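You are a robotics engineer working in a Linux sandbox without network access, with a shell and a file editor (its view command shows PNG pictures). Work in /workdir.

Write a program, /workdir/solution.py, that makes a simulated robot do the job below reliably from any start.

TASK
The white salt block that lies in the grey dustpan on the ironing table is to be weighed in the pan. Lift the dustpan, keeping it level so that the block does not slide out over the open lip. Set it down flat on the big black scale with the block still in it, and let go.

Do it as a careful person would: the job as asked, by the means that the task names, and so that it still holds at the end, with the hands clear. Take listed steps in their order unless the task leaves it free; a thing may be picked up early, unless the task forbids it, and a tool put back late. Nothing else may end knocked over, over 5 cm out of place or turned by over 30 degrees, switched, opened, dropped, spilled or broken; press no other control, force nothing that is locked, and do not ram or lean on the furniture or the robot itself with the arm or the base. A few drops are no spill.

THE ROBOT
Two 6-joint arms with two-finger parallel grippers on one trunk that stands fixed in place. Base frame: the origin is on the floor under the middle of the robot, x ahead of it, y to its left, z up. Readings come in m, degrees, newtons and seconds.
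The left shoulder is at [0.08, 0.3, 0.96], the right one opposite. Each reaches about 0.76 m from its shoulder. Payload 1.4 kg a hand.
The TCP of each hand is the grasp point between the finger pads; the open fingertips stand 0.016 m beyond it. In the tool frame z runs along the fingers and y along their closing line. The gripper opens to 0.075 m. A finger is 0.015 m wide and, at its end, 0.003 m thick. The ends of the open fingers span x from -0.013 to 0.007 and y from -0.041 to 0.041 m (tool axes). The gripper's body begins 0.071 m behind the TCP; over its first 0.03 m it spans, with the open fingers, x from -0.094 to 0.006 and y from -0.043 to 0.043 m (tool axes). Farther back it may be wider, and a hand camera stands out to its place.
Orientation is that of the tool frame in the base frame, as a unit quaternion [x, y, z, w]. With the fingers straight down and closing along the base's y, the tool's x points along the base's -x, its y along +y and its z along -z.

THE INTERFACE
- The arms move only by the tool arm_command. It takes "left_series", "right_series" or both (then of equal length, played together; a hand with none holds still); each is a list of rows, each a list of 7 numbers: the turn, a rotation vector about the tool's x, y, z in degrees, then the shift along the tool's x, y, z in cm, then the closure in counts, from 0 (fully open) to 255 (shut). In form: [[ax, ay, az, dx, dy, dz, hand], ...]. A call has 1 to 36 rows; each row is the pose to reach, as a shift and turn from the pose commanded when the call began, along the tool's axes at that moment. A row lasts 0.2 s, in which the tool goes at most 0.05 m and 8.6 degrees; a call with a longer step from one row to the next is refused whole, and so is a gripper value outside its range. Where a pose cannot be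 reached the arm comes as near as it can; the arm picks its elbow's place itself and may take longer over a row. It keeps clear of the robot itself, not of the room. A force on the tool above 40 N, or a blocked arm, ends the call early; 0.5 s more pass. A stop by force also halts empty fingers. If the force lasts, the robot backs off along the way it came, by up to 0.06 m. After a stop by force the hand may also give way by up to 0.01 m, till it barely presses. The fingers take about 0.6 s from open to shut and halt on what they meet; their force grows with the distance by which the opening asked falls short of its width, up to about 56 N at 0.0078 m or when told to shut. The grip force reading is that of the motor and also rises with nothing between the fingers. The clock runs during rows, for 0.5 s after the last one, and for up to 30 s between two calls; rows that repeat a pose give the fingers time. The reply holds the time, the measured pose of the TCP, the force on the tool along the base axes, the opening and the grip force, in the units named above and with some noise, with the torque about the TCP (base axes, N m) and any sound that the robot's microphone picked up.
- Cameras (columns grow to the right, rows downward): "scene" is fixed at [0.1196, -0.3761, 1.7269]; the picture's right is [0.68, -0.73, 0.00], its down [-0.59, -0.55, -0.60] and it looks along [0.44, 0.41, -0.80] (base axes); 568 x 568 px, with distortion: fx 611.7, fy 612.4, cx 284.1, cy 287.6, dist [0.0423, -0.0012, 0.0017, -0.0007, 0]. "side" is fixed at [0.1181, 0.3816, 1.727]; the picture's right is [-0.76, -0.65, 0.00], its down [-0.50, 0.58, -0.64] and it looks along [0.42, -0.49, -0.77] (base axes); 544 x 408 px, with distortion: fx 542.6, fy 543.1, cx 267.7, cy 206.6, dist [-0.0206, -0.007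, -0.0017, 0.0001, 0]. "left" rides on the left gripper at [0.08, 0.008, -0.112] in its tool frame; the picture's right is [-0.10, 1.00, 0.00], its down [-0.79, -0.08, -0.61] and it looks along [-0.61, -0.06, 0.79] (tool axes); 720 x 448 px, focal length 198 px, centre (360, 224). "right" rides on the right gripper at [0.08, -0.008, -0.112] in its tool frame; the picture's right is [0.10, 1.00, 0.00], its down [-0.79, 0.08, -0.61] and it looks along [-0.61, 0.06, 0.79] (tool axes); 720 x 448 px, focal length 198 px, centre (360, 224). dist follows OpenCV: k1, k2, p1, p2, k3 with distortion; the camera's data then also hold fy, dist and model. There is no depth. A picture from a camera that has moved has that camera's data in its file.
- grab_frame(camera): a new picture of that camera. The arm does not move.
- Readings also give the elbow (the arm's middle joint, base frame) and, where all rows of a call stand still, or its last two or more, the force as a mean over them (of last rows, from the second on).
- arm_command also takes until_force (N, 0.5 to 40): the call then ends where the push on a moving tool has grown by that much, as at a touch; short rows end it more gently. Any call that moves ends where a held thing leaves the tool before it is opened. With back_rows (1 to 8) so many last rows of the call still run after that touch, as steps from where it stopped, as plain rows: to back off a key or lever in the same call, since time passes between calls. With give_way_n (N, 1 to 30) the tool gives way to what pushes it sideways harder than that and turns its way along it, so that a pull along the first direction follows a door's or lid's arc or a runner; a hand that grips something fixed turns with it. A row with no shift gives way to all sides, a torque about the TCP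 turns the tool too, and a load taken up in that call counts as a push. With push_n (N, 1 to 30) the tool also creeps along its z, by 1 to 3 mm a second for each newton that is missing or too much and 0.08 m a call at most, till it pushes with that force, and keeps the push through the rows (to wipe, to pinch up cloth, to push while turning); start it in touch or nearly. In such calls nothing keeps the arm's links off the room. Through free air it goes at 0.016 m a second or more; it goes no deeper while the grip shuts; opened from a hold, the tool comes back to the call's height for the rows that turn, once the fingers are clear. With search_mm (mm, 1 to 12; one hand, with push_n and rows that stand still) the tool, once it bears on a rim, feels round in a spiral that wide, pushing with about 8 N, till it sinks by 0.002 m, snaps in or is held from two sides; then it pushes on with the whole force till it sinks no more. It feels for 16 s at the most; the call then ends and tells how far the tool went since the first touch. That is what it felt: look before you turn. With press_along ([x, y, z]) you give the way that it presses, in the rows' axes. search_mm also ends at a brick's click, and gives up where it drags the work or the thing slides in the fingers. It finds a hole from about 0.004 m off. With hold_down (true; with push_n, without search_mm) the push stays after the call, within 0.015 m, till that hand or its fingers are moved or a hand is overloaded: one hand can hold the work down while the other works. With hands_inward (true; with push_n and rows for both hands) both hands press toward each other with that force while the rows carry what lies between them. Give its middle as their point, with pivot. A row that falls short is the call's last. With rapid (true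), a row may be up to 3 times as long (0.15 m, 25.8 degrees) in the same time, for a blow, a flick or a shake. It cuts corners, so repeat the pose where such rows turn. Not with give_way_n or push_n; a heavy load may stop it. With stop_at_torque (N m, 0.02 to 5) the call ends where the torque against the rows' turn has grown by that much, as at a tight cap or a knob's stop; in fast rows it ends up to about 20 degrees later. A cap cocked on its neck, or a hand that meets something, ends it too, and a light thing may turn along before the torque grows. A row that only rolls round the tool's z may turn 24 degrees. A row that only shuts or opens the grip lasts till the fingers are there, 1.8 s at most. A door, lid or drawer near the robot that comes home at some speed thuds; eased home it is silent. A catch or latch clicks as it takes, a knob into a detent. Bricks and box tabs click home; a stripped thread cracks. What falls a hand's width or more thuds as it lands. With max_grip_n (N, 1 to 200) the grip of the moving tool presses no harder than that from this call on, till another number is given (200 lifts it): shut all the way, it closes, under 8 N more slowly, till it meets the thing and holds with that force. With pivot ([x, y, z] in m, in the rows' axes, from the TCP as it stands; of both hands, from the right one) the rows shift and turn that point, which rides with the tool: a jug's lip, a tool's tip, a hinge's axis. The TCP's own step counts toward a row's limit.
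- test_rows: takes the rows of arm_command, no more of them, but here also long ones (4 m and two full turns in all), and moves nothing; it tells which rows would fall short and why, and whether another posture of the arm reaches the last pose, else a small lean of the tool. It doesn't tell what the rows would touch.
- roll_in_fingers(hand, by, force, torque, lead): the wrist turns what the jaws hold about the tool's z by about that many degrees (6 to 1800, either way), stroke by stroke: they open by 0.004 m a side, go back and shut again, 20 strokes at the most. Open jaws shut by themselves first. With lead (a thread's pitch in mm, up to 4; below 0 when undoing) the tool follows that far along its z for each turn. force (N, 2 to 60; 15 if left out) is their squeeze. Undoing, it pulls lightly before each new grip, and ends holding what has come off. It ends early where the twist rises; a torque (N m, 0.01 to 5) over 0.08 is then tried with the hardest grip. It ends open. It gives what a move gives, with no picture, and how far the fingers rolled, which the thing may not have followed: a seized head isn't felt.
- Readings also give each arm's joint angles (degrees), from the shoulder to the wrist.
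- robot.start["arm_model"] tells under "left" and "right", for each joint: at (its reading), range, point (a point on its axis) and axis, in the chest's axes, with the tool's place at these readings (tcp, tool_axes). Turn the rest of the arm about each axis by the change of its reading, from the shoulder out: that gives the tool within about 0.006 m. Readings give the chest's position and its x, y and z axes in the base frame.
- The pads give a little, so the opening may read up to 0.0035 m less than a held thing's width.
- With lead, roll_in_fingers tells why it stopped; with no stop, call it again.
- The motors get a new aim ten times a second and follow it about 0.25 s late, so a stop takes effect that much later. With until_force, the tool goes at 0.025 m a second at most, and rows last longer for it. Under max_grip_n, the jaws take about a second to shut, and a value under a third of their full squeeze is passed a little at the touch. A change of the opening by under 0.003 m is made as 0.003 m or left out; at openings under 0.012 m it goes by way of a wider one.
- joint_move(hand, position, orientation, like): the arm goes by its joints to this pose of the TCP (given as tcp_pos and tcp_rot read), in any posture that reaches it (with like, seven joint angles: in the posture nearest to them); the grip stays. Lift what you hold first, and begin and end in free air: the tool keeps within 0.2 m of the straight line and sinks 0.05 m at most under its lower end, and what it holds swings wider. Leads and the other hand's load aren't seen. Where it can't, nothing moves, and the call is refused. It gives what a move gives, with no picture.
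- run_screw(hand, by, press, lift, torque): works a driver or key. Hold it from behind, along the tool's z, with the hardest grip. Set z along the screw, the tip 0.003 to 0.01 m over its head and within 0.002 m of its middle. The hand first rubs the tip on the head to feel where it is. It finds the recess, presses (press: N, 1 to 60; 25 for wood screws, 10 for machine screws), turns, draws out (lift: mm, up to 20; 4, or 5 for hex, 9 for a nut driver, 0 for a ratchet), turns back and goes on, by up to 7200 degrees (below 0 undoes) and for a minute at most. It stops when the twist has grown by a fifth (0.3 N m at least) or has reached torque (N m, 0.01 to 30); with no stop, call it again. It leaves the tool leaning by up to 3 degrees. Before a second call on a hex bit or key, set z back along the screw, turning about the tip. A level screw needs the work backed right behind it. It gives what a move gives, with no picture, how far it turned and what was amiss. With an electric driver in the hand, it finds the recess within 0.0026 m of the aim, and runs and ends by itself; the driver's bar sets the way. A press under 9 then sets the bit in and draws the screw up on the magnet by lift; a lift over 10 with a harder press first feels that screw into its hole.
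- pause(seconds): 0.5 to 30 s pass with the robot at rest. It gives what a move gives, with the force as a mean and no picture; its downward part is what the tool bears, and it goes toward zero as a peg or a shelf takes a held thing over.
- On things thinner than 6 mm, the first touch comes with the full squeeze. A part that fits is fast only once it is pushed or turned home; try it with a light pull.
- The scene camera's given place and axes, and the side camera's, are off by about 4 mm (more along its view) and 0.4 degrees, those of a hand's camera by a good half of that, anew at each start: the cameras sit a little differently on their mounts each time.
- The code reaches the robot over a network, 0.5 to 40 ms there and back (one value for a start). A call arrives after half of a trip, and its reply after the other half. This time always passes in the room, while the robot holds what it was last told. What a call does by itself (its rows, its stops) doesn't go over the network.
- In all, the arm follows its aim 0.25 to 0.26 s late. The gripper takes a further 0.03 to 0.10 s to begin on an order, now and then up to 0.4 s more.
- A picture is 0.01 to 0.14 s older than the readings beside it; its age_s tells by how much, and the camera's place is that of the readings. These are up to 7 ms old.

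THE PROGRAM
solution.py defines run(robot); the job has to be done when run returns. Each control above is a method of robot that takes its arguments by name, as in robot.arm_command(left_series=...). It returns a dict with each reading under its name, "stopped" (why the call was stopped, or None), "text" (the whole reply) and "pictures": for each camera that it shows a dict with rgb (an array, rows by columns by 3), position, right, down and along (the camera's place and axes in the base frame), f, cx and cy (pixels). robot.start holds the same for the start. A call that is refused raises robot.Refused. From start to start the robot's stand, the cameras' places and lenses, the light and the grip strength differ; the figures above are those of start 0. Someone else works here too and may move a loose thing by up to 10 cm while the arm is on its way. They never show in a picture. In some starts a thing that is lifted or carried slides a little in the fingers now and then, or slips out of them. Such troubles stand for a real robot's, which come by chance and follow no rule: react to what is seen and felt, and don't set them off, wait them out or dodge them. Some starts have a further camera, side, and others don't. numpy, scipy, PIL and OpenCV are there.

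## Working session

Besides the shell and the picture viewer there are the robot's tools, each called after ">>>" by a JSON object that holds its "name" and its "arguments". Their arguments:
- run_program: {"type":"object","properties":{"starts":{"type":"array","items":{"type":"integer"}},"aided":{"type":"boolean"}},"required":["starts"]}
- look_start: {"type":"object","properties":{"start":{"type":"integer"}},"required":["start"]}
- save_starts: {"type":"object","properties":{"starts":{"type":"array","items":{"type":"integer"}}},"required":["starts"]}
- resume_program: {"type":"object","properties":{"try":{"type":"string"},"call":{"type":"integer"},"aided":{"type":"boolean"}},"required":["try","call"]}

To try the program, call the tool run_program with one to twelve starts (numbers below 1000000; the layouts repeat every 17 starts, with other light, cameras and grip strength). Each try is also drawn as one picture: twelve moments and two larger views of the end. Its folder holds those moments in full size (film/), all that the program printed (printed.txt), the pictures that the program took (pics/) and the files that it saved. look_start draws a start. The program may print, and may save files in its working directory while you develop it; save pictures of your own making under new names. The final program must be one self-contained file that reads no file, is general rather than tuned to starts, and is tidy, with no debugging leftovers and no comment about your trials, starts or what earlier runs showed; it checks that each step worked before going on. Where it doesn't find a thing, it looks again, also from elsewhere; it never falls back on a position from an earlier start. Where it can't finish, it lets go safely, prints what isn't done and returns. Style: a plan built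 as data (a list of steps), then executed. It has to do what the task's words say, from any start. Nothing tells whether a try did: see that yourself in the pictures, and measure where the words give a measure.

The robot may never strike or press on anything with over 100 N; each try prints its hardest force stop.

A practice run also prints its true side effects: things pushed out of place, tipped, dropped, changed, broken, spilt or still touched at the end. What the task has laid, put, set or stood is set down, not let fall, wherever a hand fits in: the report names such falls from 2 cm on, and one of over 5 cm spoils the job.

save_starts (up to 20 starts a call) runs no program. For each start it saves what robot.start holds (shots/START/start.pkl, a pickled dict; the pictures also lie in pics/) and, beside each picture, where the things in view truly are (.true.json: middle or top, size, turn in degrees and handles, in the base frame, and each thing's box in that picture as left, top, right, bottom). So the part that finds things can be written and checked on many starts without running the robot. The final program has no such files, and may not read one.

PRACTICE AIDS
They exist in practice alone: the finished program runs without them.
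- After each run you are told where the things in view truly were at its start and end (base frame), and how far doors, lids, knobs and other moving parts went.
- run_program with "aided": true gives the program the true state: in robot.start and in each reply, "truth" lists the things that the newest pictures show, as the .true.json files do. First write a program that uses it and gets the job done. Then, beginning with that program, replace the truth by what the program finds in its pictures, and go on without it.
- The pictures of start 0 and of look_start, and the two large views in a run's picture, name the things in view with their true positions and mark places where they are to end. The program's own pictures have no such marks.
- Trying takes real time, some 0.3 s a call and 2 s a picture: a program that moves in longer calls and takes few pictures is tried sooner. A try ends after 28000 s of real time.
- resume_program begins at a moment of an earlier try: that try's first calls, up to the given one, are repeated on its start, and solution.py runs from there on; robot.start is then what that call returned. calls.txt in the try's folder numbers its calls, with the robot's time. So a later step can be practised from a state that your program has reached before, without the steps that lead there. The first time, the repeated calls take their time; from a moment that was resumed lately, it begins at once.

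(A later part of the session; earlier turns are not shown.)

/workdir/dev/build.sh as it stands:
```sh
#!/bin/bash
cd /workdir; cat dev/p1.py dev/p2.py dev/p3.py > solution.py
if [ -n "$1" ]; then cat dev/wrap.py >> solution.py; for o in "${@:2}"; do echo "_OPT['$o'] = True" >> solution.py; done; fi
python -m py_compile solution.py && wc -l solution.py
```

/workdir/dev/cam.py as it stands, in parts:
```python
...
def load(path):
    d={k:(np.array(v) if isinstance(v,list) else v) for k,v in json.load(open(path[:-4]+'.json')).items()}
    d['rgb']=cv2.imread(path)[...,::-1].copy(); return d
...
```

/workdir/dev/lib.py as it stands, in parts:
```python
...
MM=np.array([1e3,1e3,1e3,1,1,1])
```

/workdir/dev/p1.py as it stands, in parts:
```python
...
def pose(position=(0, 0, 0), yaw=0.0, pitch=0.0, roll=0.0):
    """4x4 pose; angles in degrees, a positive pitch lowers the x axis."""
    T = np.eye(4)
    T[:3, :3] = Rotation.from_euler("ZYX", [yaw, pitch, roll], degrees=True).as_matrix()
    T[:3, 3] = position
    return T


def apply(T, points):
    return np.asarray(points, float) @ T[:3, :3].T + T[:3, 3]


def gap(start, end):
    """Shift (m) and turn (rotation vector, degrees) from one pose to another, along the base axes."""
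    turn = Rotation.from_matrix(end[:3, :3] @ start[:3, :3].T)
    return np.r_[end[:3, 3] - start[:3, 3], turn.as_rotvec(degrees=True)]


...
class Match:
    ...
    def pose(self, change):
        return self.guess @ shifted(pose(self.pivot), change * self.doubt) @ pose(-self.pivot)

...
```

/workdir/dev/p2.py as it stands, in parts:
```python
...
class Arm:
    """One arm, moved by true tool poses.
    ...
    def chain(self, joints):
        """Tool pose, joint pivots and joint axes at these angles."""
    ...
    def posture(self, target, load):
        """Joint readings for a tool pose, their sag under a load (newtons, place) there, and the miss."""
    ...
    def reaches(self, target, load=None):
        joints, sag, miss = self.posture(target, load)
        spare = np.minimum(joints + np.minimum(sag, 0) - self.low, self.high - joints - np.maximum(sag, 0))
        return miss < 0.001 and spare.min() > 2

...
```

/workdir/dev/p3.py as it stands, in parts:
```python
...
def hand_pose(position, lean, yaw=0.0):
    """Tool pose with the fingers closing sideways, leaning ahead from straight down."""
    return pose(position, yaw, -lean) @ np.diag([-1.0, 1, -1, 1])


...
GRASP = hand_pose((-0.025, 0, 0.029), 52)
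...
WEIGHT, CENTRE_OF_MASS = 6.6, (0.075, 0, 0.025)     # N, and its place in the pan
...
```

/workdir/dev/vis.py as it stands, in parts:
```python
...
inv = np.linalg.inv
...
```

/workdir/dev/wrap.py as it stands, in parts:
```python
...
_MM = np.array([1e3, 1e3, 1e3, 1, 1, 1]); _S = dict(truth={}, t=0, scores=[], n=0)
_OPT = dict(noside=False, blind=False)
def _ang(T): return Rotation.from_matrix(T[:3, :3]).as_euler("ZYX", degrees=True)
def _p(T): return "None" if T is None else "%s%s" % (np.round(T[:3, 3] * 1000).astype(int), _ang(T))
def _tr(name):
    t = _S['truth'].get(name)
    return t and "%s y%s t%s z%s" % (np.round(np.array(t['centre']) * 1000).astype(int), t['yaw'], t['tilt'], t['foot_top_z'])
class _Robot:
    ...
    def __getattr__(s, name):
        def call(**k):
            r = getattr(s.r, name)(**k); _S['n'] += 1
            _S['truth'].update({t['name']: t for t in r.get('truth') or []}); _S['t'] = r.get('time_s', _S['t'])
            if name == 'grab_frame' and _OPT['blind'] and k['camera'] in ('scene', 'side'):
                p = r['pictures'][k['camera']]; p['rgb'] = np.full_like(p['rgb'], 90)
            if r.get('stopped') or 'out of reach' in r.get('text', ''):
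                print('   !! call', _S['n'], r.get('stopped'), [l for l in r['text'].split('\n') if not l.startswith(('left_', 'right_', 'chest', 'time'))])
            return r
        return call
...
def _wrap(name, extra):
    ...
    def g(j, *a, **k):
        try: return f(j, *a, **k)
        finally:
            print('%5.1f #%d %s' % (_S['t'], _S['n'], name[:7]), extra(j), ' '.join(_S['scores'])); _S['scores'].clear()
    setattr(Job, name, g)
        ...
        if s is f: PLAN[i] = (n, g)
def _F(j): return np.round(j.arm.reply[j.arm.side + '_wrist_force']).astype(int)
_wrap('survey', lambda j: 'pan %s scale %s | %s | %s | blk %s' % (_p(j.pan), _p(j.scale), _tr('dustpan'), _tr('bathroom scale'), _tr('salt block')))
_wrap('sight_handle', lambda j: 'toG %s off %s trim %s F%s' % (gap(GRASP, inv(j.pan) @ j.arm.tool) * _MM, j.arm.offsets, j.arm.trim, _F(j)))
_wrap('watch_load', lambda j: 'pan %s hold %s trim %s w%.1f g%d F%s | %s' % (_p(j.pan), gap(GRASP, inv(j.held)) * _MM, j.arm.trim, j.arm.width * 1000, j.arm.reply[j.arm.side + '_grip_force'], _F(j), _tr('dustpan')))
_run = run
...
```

```bash
cd /workdir; cat dev/lib.py dev/cam.py; python - <<'E'
import pickle, numpy as np
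np.set_printoptions(precision=3, suppress=True, linewidth=200)
s=pickle.load(open('shots/0/start.pkl','rb'))
m=s['arm_model']['right']
for k in m: print(k, np.array(m[k]))
E
cat runs/008_start10/printed.txt | cut -c1-260 | head -24; cat runs/008_start2/printed.txt | cut -c1-260 | head -30
```

```text
import sys,time,pickle,types,glob,os; sys.path.insert(0,'dev')
from draw2 import *; from cam import truth, load
M=types.ModuleType('M'); exec(''.join(open(f).read() for f in ('dev/p1.py','dev/p2.py','dev/p3.py') if os.path.exists(f)),M.__dict__); globals().update({k:v for k,v in M.__dict__.items() if k[0]!='_'})
np.set_printoptions(precision=1,suppress=True,linewidth=170)
MM=np.array([1e3,1e3,1e3,1,1,1])
import numpy as np, cv2, pickle, json, glob
def project(pic, P):
    P=np.asarray(P,float)-pic['position']
    x,y,z=P@pic['right'],P@pic['down'],P@pic['along']
    x,y=x/z,y/z
    if 'dist' in pic:
        k1,k2,p1,p2,k3=pic['dist']; r=x*x+y*y; g=1+k1*r+k2*r*r+k3*r**3
        x,y=x*g+2*p1*x*y+p2*(r+2*x*x), y*g+p1*(r+2*y*y)+2*p2*x*y
    return np.stack([pic['f']*x+pic['cx'],pic.get('fy',pic['f'])*y+pic['cy']],-1)
def load(path):
    d={k:(np.array(v) if isinstance(v,list) else v) for k,v in json.load(open(path[:-4]+'.json')).items()}
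    d['rgb']=cv2.imread(path)[...,::-1].copy(); return d
def truth(i):
    T={}
    for f in glob.glob(f'shots/{i}/pics/*.true.json'):
        for t in json.load(open(f))['things']: T[t['name']]=t
    return T
at [  0.25   7.91   0.   118.42  53.64  90.45  -0.24]
range [[-148.  173.]
 [ -88.  118.]
 [   0.    0.]
 [   2.  175.]
 [ -88.   88.]
 [   2.  178.]
 [-118.  118.]]
point [[ 0.06  -0.3   -0.041]
 [ 0.08  -0.3    0.   ]
 [ 0.08  -0.3    0.   ]
 [ 0.116 -0.3    0.262]
 [ 0.349 -0.299  0.165]
 [ 0.389 -0.299  0.091]
 [ 0.349 -0.299  0.055]]
axis [[ 0.     0.     1.   ]
 [-0.004  1.     0.   ]
 [ 0.     0.     0.   ]
 [-0.004  1.     0.   ]
 [-0.004  1.     0.   ]
 [-1.    -0.004 -0.001]
 [ 0.001 -0.008 -1.   ]]
slides [False False False False False False False]
tcp [ 0.305 -0.3   -0.076]
tool_axes [[-1.    -0.009 -0.001]
 [-0.009  1.    -0.008]
 [ 0.001 -0.008 -1.   ]]
  8.2 #6 survey pan [ 431 -220  882][-0.2 -0.1 -0.2] scale [524 117 906][-0.2  0.   0. ] | [ 472 -220  918] y0.0 t0 z[0.886, 0.95] | [520 120 898] y90.0 t0 z[0.886, 0.91] | blk [ 510 -220  912] y90.0 t0 z[0.889, 0.935] P79 P84 P79 P83 S86 S82
 21.7 #11 sight_h toG [-44.7 -13.6 119.3  -2.6  28.5   1.7] off [-3.7  6.6 -2.1  4.7 -3.5 -4.6] trim [0. 0. 0. 0. 0. 0.] F[ 0 -2 -3] P73 P82 P72
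 25.8 #15 sight_h toG [-9.2 -0.  52.6  1.3  0.7  0.6] off [-5.5 10.3 -2.2  1.4 -6.1 -5. ] trim [0. 0. 0. 0. 0. 0.] F[2 0 2] P73 P84 P59 P66
 29.5 #17 sight_h toG [7.2 4.8 7.  0.6 0.6 0.5] off [-5.6 11.5 -4.4  2.7 -6.7 -5. ] trim [ 0.1  0.1  0.5 -0.5  0.5 -0.1] F[-3 -3  2] P69
 30.6 #19 sight_h toG [ 1.5  0.6 -3.8 -0.   0.1  0.1] off [-5.6 12.  -4.2  1.8 -6.9 -5.2] trim [ 0.1 -0.3  0.8 -0.8  0.4 -0.3] F[2 1 1] P70
 31.6 #21 sight_h toG [ 1.9  0.6 -0.4  0.1 -0.7 -0.1] off [-5.5 12.  -4.2  1.4 -6.7 -5.1] trim [ 0.2 -0.2  0.5 -0.   0.4 -0.2] F[ 3  2 -2] P71
 33.5 #25 watch_l pan [ 431 -219  882][-0.2 -0.3 -0.2] hold [ 0.2 -0.8 -1.2 -0.1  0.  -0.1] trim [ 0.2 -0.2  0.5 -0.   0.4 -0.2] w21.6 g51 F[2 2 0] | [ 472 -220  918] y0.0 t0 z[0.886, 0.95] P75 P74 P80 S80 S83
   !! call 26 stopped in row 16 (right hand): the arm was blocked; the commanded pose is now the measured one ["right joints allow a turn about the tool's z of: [100.0, -140.0]", 'stops so far: 1', 'stopped in row 16 (right hand): the arm was blocked; the comm
Could not lift the pan: stopped in row 16 (right hand): the arm was blocked; the commanded pose is now the measured one.
   !! call 27 stopped in row 20 (right hand): the arm was blocked; the commanded pose is now the measured one ["right joints allow a turn about the tool's z of: [100.0, -140.0]", 'stops so far: 2', 'stopped in row 20 (right hand): the arm was blocked; the comm
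While backing off: stopped in row 20 (right hand): the arm was blocked; the commanded pose is now the measured one.
   !! call 28 stopped in row 19 (right hand): the arm was blocked; the commanded pose is now the measured one ["right joints allow a turn about the tool's z of: [100.0, -140.0]", 'stops so far: 3', 'stopped in row 19 (right hand): the arm was blocked; the comm
While backing off: stopped in row 19 (right hand): the arm was blocked; the commanded pose is now the measured one.
   !! call 29 stopped in row 19 (right hand): the arm was blocked; the commanded pose is now the measured one ["right joints allow a turn about the tool's z of: [100.0, -140.0]", 'stops so far: 4', 'stopped in row 19 (right hand): the arm was blocked; the comm
While backing off: stopped in row 19 (right hand): the arm was blocked; the commanded pose is now the measured one.
   !! call 48 stopped in row 17 (right hand): the arm was blocked; the commanded pose is now the measured one ["right joints allow a turn about the tool's z of: [90.0, -150.0]", 'stops so far: 5', 'stopped in row 17 (right hand): the arm was blocked; the comma
111.5 #48 survey pan [ 429 -221  881][-0.1 -0.1 -0.4] scale [525 118 907][-0.1  0.   0. ] | [ 395 -125 1062] y1.0 t43 z[0.896, 1.229] | [520 121 898] y90.0 t0 z[0.886, 0.91] | blk [456 -70 979] y108.0 t43 z[0.931, 1.028] P9 P16 P35 P27 P37 P32 P47 P45 P9 P14 P
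Could not find the pan, the block and the scale: stopped in row 17 (right hand): the arm was blocked; the commanded pose is now the measured one.
   !! call 49 stopped in row 27 (right hand): the arm was blocked; the commanded pose is now the measured one ["right joints allow a turn about the tool's z of: [100.0, -140.0]", 'stops so far: 6', 'stopped in row 27 (right hand): the arm was blocked; the comm
While backing off: stopped in row 27 (right hand): the arm was blocked; the commanded pose is now the measured one.
   !! call 50 stopped in row 9 (right hand): the arm was blocked; the commanded pose is now the measured one ["right joints allow a turn about the tool's z of: [100.0, -130.0]", 'stops so far: 7', 'stopped in row 9 (right hand): the arm was blocked; the comman
While backing off: stopped in row 9 (right hand): the arm was blocked; the commanded pose is now the measured one.
   !! call 51 stopped in row 9 (right hand): the arm was blocked; the commanded pose is now the measured one ["right joints allow a turn about the tool's z of: [100.0, -130.0]", 'stops so far: 8', 'stopped in row 9 (right hand): the arm was blocked; the comman
While backing off: stopped in row 9 (right hand): the arm was blocked; the commanded pose is now the measured one.
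  8.1 #6 survey pan [ 424 -174  891][ 0.   0.1 -0.1] scale [517 165 915][-0.2  0.   0. ] | [ 472 -170  918] y0.0 t0 z[0.886, 0.95] | [520 170 898] y90.0 t0 z[0.886, 0.91] | blk [ 510 -170  912] y90.0 t0 z[0.889, 0.935] P76 P74 P76 P74 S74 S91
 19.6 #11 sight_h toG [-49.7 -10.  150.1  -2.7  20.    2.4] off [-1.   1.2 -1.8  2.8 -0.7 -3.6] trim [0. 0. 0. 0. 0. 0.] F[-3 -3 -3] P73 P73 P78
 23.5 #15 sight_h toG [-20.4  -1.6  63.7   0.3   0.1  -0. ] off [-1.5  1.1 -1.3  2.2 -1.3 -4.2] trim [0. 0. 0. 0. 0. 0.] F[5 1 3] P74 P72 P68
 25.8 #17 sight_h toG [-0.3  3.1  7.   0.2  0.4  0.3] off [-1.6  1.2 -2.4  4.  -2.  -4.2] trim [-0.4  0.5  0.3 -0.3 -0.3 -0.2] F[0 1 3] P72
 26.7 #19 sight_h toG [-0.   0.6 -0.1 -0.1 -0.1 -0.2] off [-1.6  1.2 -2.3  3.7 -1.8 -4.2] trim [-0.5  0.4  0.5 -0.7 -0.4 -0.3] F[-1  0  2] P70
 28.6 #23 watch_l pan [ 424 -174  890][ 0.2 -0.1 -0.1] hold [-0.3  0.2 -0.8  0.   0.3 -0.2] trim [-0.5  0.4  0.5 -0.7 -0.4 -0.3] w21.5 g59 F[-1  1  1] | [ 472 -170  918] y0.0 t0 z[0.886, 0.95] P74 P74 P71 S74 S87
 32.7 #27 watch_l pan [ 422 -175  894][ 0.1 -0.1 -0.2] hold [-0.3  0.7 -0.7  0.1  0.6 -0.1] trim [ 0.2 -0.5  0.  -0.1  0.3 -0. ] w21.5 g60 F[ 2  2 -7] | [ 470 -171  921] y0.0 t0 z[0.889, 0.953] P74 P69 P71 S74 S87
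 35.1 #31 watch_l pan [ 421 -177  924][ 0.3 -0.4  0.2] hold [-0.3  0.4 -0.8  0.   0.3 -0. ] trim [ 0.1 -0.7 -0.2 -0.4  0.3 -0. ] w21.5 g59 F[  2  -1 -12] | [ 469 -171  950] y0.0 t1 z[0.916, 0.985] P75 P70 P69 S74 S86
 37.3 #35 watch_l pan [ 417 -127  933][ 0.9 -2.4  0.7] hold [-0.3  0.8 -0.7  0.2  0.3  0.1] trim [ 0.2  0.  -0.6  0.1  0.7  0.2] w21.5 g60 F[-2 -4 -8] | [ 464 -122  961] y1.0 t3 z[0.921, 1.001] P74 P78 P70 S73 S78
 39.5 #39 watch_l pan [414 -75 933][ 1.1 -2.1  0.4] hold [-0.4  0.4 -0.8  0.1  0.3  0. ] trim [ 0.2  0.3 -0.5  0.1  1.   0.3] w21.5 g59 F[ 1 -1 -7] | [460 -70 961] y1.0 t3 z[0.922, 1.001] P76 P78 P69 S61 S73
 41.7 #43 watch_l pan [408 -24 930][ 1.2 -2.1  0.1] hold [-0.4  0.7 -0.9  0.1  0.2 -0. ] trim [ 0.1  0.6 -0.7  0.2  0.9  0.4] w21.5 g60 F[-3 -9 -8] | [455 -19 958] y1.0 t2 z[0.918, 0.997] P77 P77 P68 S61 S71
 44.0 #47 watch_l pan [406  27 927][ 1.  -1.8  0.2] hold [-0.5  0.6 -0.6  0.1  0.3 -0. ] trim [ 0.2  0.5 -0.5  0.3  1.1  0.3] w21.5 g60 F[-2 -8 -8] | [453  32 954] y1.0 t2 z[0.916, 0.993] P78 P76 P70 S60 S68
 46.2 #51 watch_l pan [402  78 929][ 0.7 -2.   0.3] hold [-0.7  0.6 -0.8  0.   0.3 -0.1] trim [ 0.3  0.5 -0.4  0.2  1.2  0.3] w21.5 g60 F[-2 -6 -8] | [450  83 956] y1.0 t2 z[0.918, 0.994] P79 P77 P71 S54 S72
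 48.6 #55 watch_l pan [397 129 930][ 0.2 -1.7  0.3] hold [-0.9  0.6 -1.1  0.1  0.5 -0.1] trim [0.2 0.4 0.  0.  1.1 0.2] w21.5 g59 F[ -4 -14 -10] | [445 135 957] y0.0 t2 z[0.919, 0.995] P78 P78 P71 S50 S68
 50.5 #59 watch_l pan [394 164 929][ 0.  -1.6 -0.1] hold [-1.1  0.4 -1.1  0.1  0.4 -0.1] trim [ 0.1  0.4  0.5 -0.4  1.1  0. ] w21.5 g59 F[ -4 -14 -10] | [441 170 957] y0.0 t2 z[0.919, 0.994] P80 P70 P70 S51 S72
 55.3 #64 watch_l pan [392 167 914][-0.3 -0.1  0.2] hold [-1.2  0.5 -1.1 -0.1  0.7  0. ] trim [0. 0. 0. 0. 0. 0.] w21.5 g60 F[1 9 4] | [439 171 942] y0.0 t0 z[0.91, 0.974] P76 P58 P69 S58 S69
 68.1 #71 survey pan [392 167 915][-0.1  0.1  0.3] scale [517 165 915][-0.1  0.   0. ] | [439 171 942] y0.0 t0 z[0.91, 0.974] | [520 170 898] y90.0 t0 z[0.886, 0.91] | blk [477 171 936] y90.0 t0 z[0.913, 0.959] P59 P71 S59 S79
Done: the pan lies flat on the scale with the block in it, and the hands are clear.
cpu 16 time 68 calls 71
```

```bash
cd /workdir; cat > dev/t16.py <<'E'
from lib import *
class R: pass
r=R(); r.start=pickle.load(open('shots/0/start.pkl','rb'))
arms={s:Arm(r,s) for s in ('left','right')}
DOWN=np.diag([-1.0,1,-1,1])
def ev(a,G,pan):
    T=pan@G; held=inv(G); a.joints=a.zero.copy()
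    for _ in range(2):
        j,sag,miss=a.posture(T,(6.6,apply(held,CENTRE_OF_MASS))); a.joints=j
    g=gap(a.chain(j)[0],a.chain(j+sag)[0])*MM
    ok=a.reaches(T,(6.6,apply(held,CENTRE_OF_MASS)))
    return '%s %3.0f/%4.1f el%3.0f'%('ok' if ok else '--',norm(g[:3]),norm(g[3:]),j[2]), j
pans=[pose((0.478,-0.17,0.886)),pose((0.428,-0.22,0.886)),pose((0.448,0.17,0.924)),pose((0.398,0.12,0.924))]
G={'handle52':GRASP,'handle45':hand_pose((-0.025,0,0.029),45),'handle0':hand_pose((-0.02,0,0.029),0)}
for side in (0,20,35,50):
  for yaw in (90,-90):
    G['back r%d y%d'%(side,yaw)]=pose((0,-0.03,0.025),0,0,side)@pose(yaw=yaw)@DOWN
for lean in (0,20,40,55):
    G['side%d'%lean]=hand_pose((0.05,-0.121,0.025),lean)
for n,g in G.items():
    print('%-16s'%n,' | '.join(ev(arms['right'],g,p)[0] for p in pans), ev(arms['right'],g,pans[0])[1], ev(arms['right'],g,pans[2])[1])
E
PYTHONPATH=dev python dev/t16.py
```

```text
Traceback (most recent call last):
  File "/workdir/dev/t16.py", line 1, in <module>
    from lib import *
  File "/workdir/dev/lib.py", line 2, in <module>
    from draw2 import *; from cam import truth, load
    ^^^^^^^^^^^^^^^^^^^
  File "/workdir/dev/draw2.py", line 1, in <module>
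    import numpy as np, cv2
ModuleNotFoundError: No module named 'cv2'
```

```bash
cd /workdir; echo "PP=$PYTHONPATH"; python dev/t16.py
```

```text
handle52         ok  70/13.8 el129 | ok  69/13.8 el143 | --  60/11.4 el 22 | ok  54/11.0 el 70 [ 24.2   4.4 128.5  -2.4 108.9  15.6] [ 61.2  64.   22.   62.2 133.7  48.2]
handle45         ok  66/13.0 el121 | ok  64/12.9 el135 | --  60/11.6 el 22 | ok  52/10.5 el 61 [ 23.    7.1 120.9   9.3 106.   16.8] [ 59.5  63.1  22.   64.8 127.4  48.7]
handle0          ok  26/ 5.6 el 56 | ok  23/ 5.4 el 82 | --  52/11.6 el 22 | --  39/ 8.3 el 25 [16.4 45.6 55.7 78.6 90.  16.5] [48.5 60.7 22.  85.  89.8 53. ]
back r0 y90      ok  31/ 6.5 el 66 | ok  28/ 6.3 el 90 | --  53/11.6 el 22 | --  39/ 8.5 el 26 [ 19.   40.1  66.1  73.8  90.  -70.9] [ 51.5  61.   22.   85.   90.2 -41.9]
back r0 y-90     ok  36/ 7.5 el 75 | ok  32/ 7.0 el 93 | --  58/11.3 el 22 | --  44/ 9.0 el 41 [ 7.6 34.8 74.8 70.4 90.  97.7] [ 41.1  62.5  22.   85.   85.4 115. ]
back r20 y90     ok  36/ 7.7 el 74 | ok  32/ 7.2 el 93 | --  54/12.4 el 22 | --  40/ 8.8 el 22 [ 11.4  34.5  74.1  67.3  70.4 -77.8] [ 46.7  59.   22.   85.   75.  -45. ]
back r20 y-90    ok  38/ 8.6 el 81 | ok  33/ 7.8 el 95 | --  58/11.7 el 22 | --  49/10.3 el 58 [ 0.2 34.8 80.5 64.6 70.  90.3] [ 37.4  64.2  22.   81.5  69.9 115. ]
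back r35 y90     ok  38/ 8.8 el 78 | ok  33/ 8.1 el 94 | --  61/12.2 el 22 | ok  53/11.0 el 61 [  5.6  33.3  78.3  64.5  55.1 -83.1] [ 44.5  62.   22.   66.5  66.  -38.7]
back r35 y-90    ok  40/ 9.4 el 83 | ok  34/ 8.4 el 95 | --  58/12.0 el 23 | --  54/11.8 el 74 [-4.3 37.7 82.9 62.4 55.1 84.8] [ 34.9  66.   22.9  77.2  58.1 115. ]
back r50 y90     ok  40/ 9.8 el 81 | ok  34/ 8.6 el 93 | ok  68/13.6 el 52 | ok  63/13.3 el 83 [  0.1  34.8  80.7  64.4  40.  -89.7] [ 41.3  48.8  51.8  41.1  54.8 -36.1]
back r50 y-90    ok  40/ 9.9 el 83 | ok  34/ 8.5 el 93 | --  61/13.2 el 49 | --  55/13.0 el 84 [-7.6 43.  83.2 62.8 40.6 78.4] [ 32.4  56.3  49.4  55.2  45.6 115. ]
side0            --  28/ 5.5 el 22 | ok  23/ 4.9 el 55 | --  53/11.8 el 22 | --  40/ 9.0 el 33 [ 1.  65.4 22.  85.  90.   1.1] [35.7 61.1 22.  85.  89.7 38.1]
side20           ok  37/ 7.8 el 72 | ok  32/ 7.1 el 90 | --  54/12.5 el 22 | ok  45/10.0 el 47 [ 1.2 36.2 72.4 51.4 90.4  1.2] [ 40.2  58.9  22.   85.  103.7  41. ]
side40           ok  54/10.7 el104 | ok  48/ 9.6 el116 | ok  66/14.0 el 49 | ok  62/13.7 el 81 [  1.3  19.9 103.6  16.5  90.8   1.1] [ 43.7  48.   48.7  52.1 116.4  36.3]
side55           ok  66/12.6 el122 | ok  58/11.1 el133 | ok  77/16.7 el 76 | ok  71/16.3 el100 [  1.5  13.4 121.9 -10.3  91.2   0.9] [ 46.9  36.5  76.1  23.  126.7  31.5]
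```

```bash
cd /workdir; python - <<'E'
s=open('dev/wrap.py').read()
s=s.replace("_OPT = dict(noside=False, blind=False)","""_OPT = dict(noside=False, blind=False)
_print = print
def _log(*a):
    with open('log.txt', 'a') as f: _print(*a, file=f)
def print(*a): _print(*[str(x)[:110] for x in a]); _log(*a)""")
s=s.replace("print('   !! call', _S['n'], r.get('stopped'), [l for l in r['text'].split('\\n') if not l.startswith(('left_', 'right_', 'chest', 'time'))])","_log('   !! call', _S['n'], r.get('stopped') or r['text'][-300:])")
s=s.replace("print('%5.1f #%d %s'","_log('%5.1f #%d %s'")
s=s.replace("'toG %s off %s trim %s F%s' % (gap(GRASP, inv(j.pan) @ j.arm.tool) * _MM, j.arm.offsets, j.arm.trim, _F(j))","'toG %s err %s off %s F%s' % (gap(GRASP, inv(j.pan) @ j.arm.tool) * _MM, _E(j), j.arm.offsets, _F(j))")
s=s.replace("'pan %s hold %s trim %s w%.1f g%d F%s | %s' % (_p(j.pan), gap(GRASP, inv(j.held)) * _MM, j.arm.trim,","'pan %s hold %s err %s lead %s w%.1f g%d F%s | %s' % (_p(j.pan), gap(GRASP, inv(j.held)) * _MM, _E(j), _L(j),")
s=s.replace("def _F(j):","def _E(j): return np.round(gap(j.arm.reading, j.arm.tool) * _MM).astype(int)\ndef _L(j): return '%.0f/%.0f' % tuple(1000 * norm(gap(T, j.arm.command)[:3]) for T in (j.arm.reading, j.arm.tool))\ndef _F(j):")
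s+="\nATTEMPTS = 2\n"
open('dev/wrap.py','w').write(s)
E
dev/build.sh dev
```

```text
871 solution.py
```

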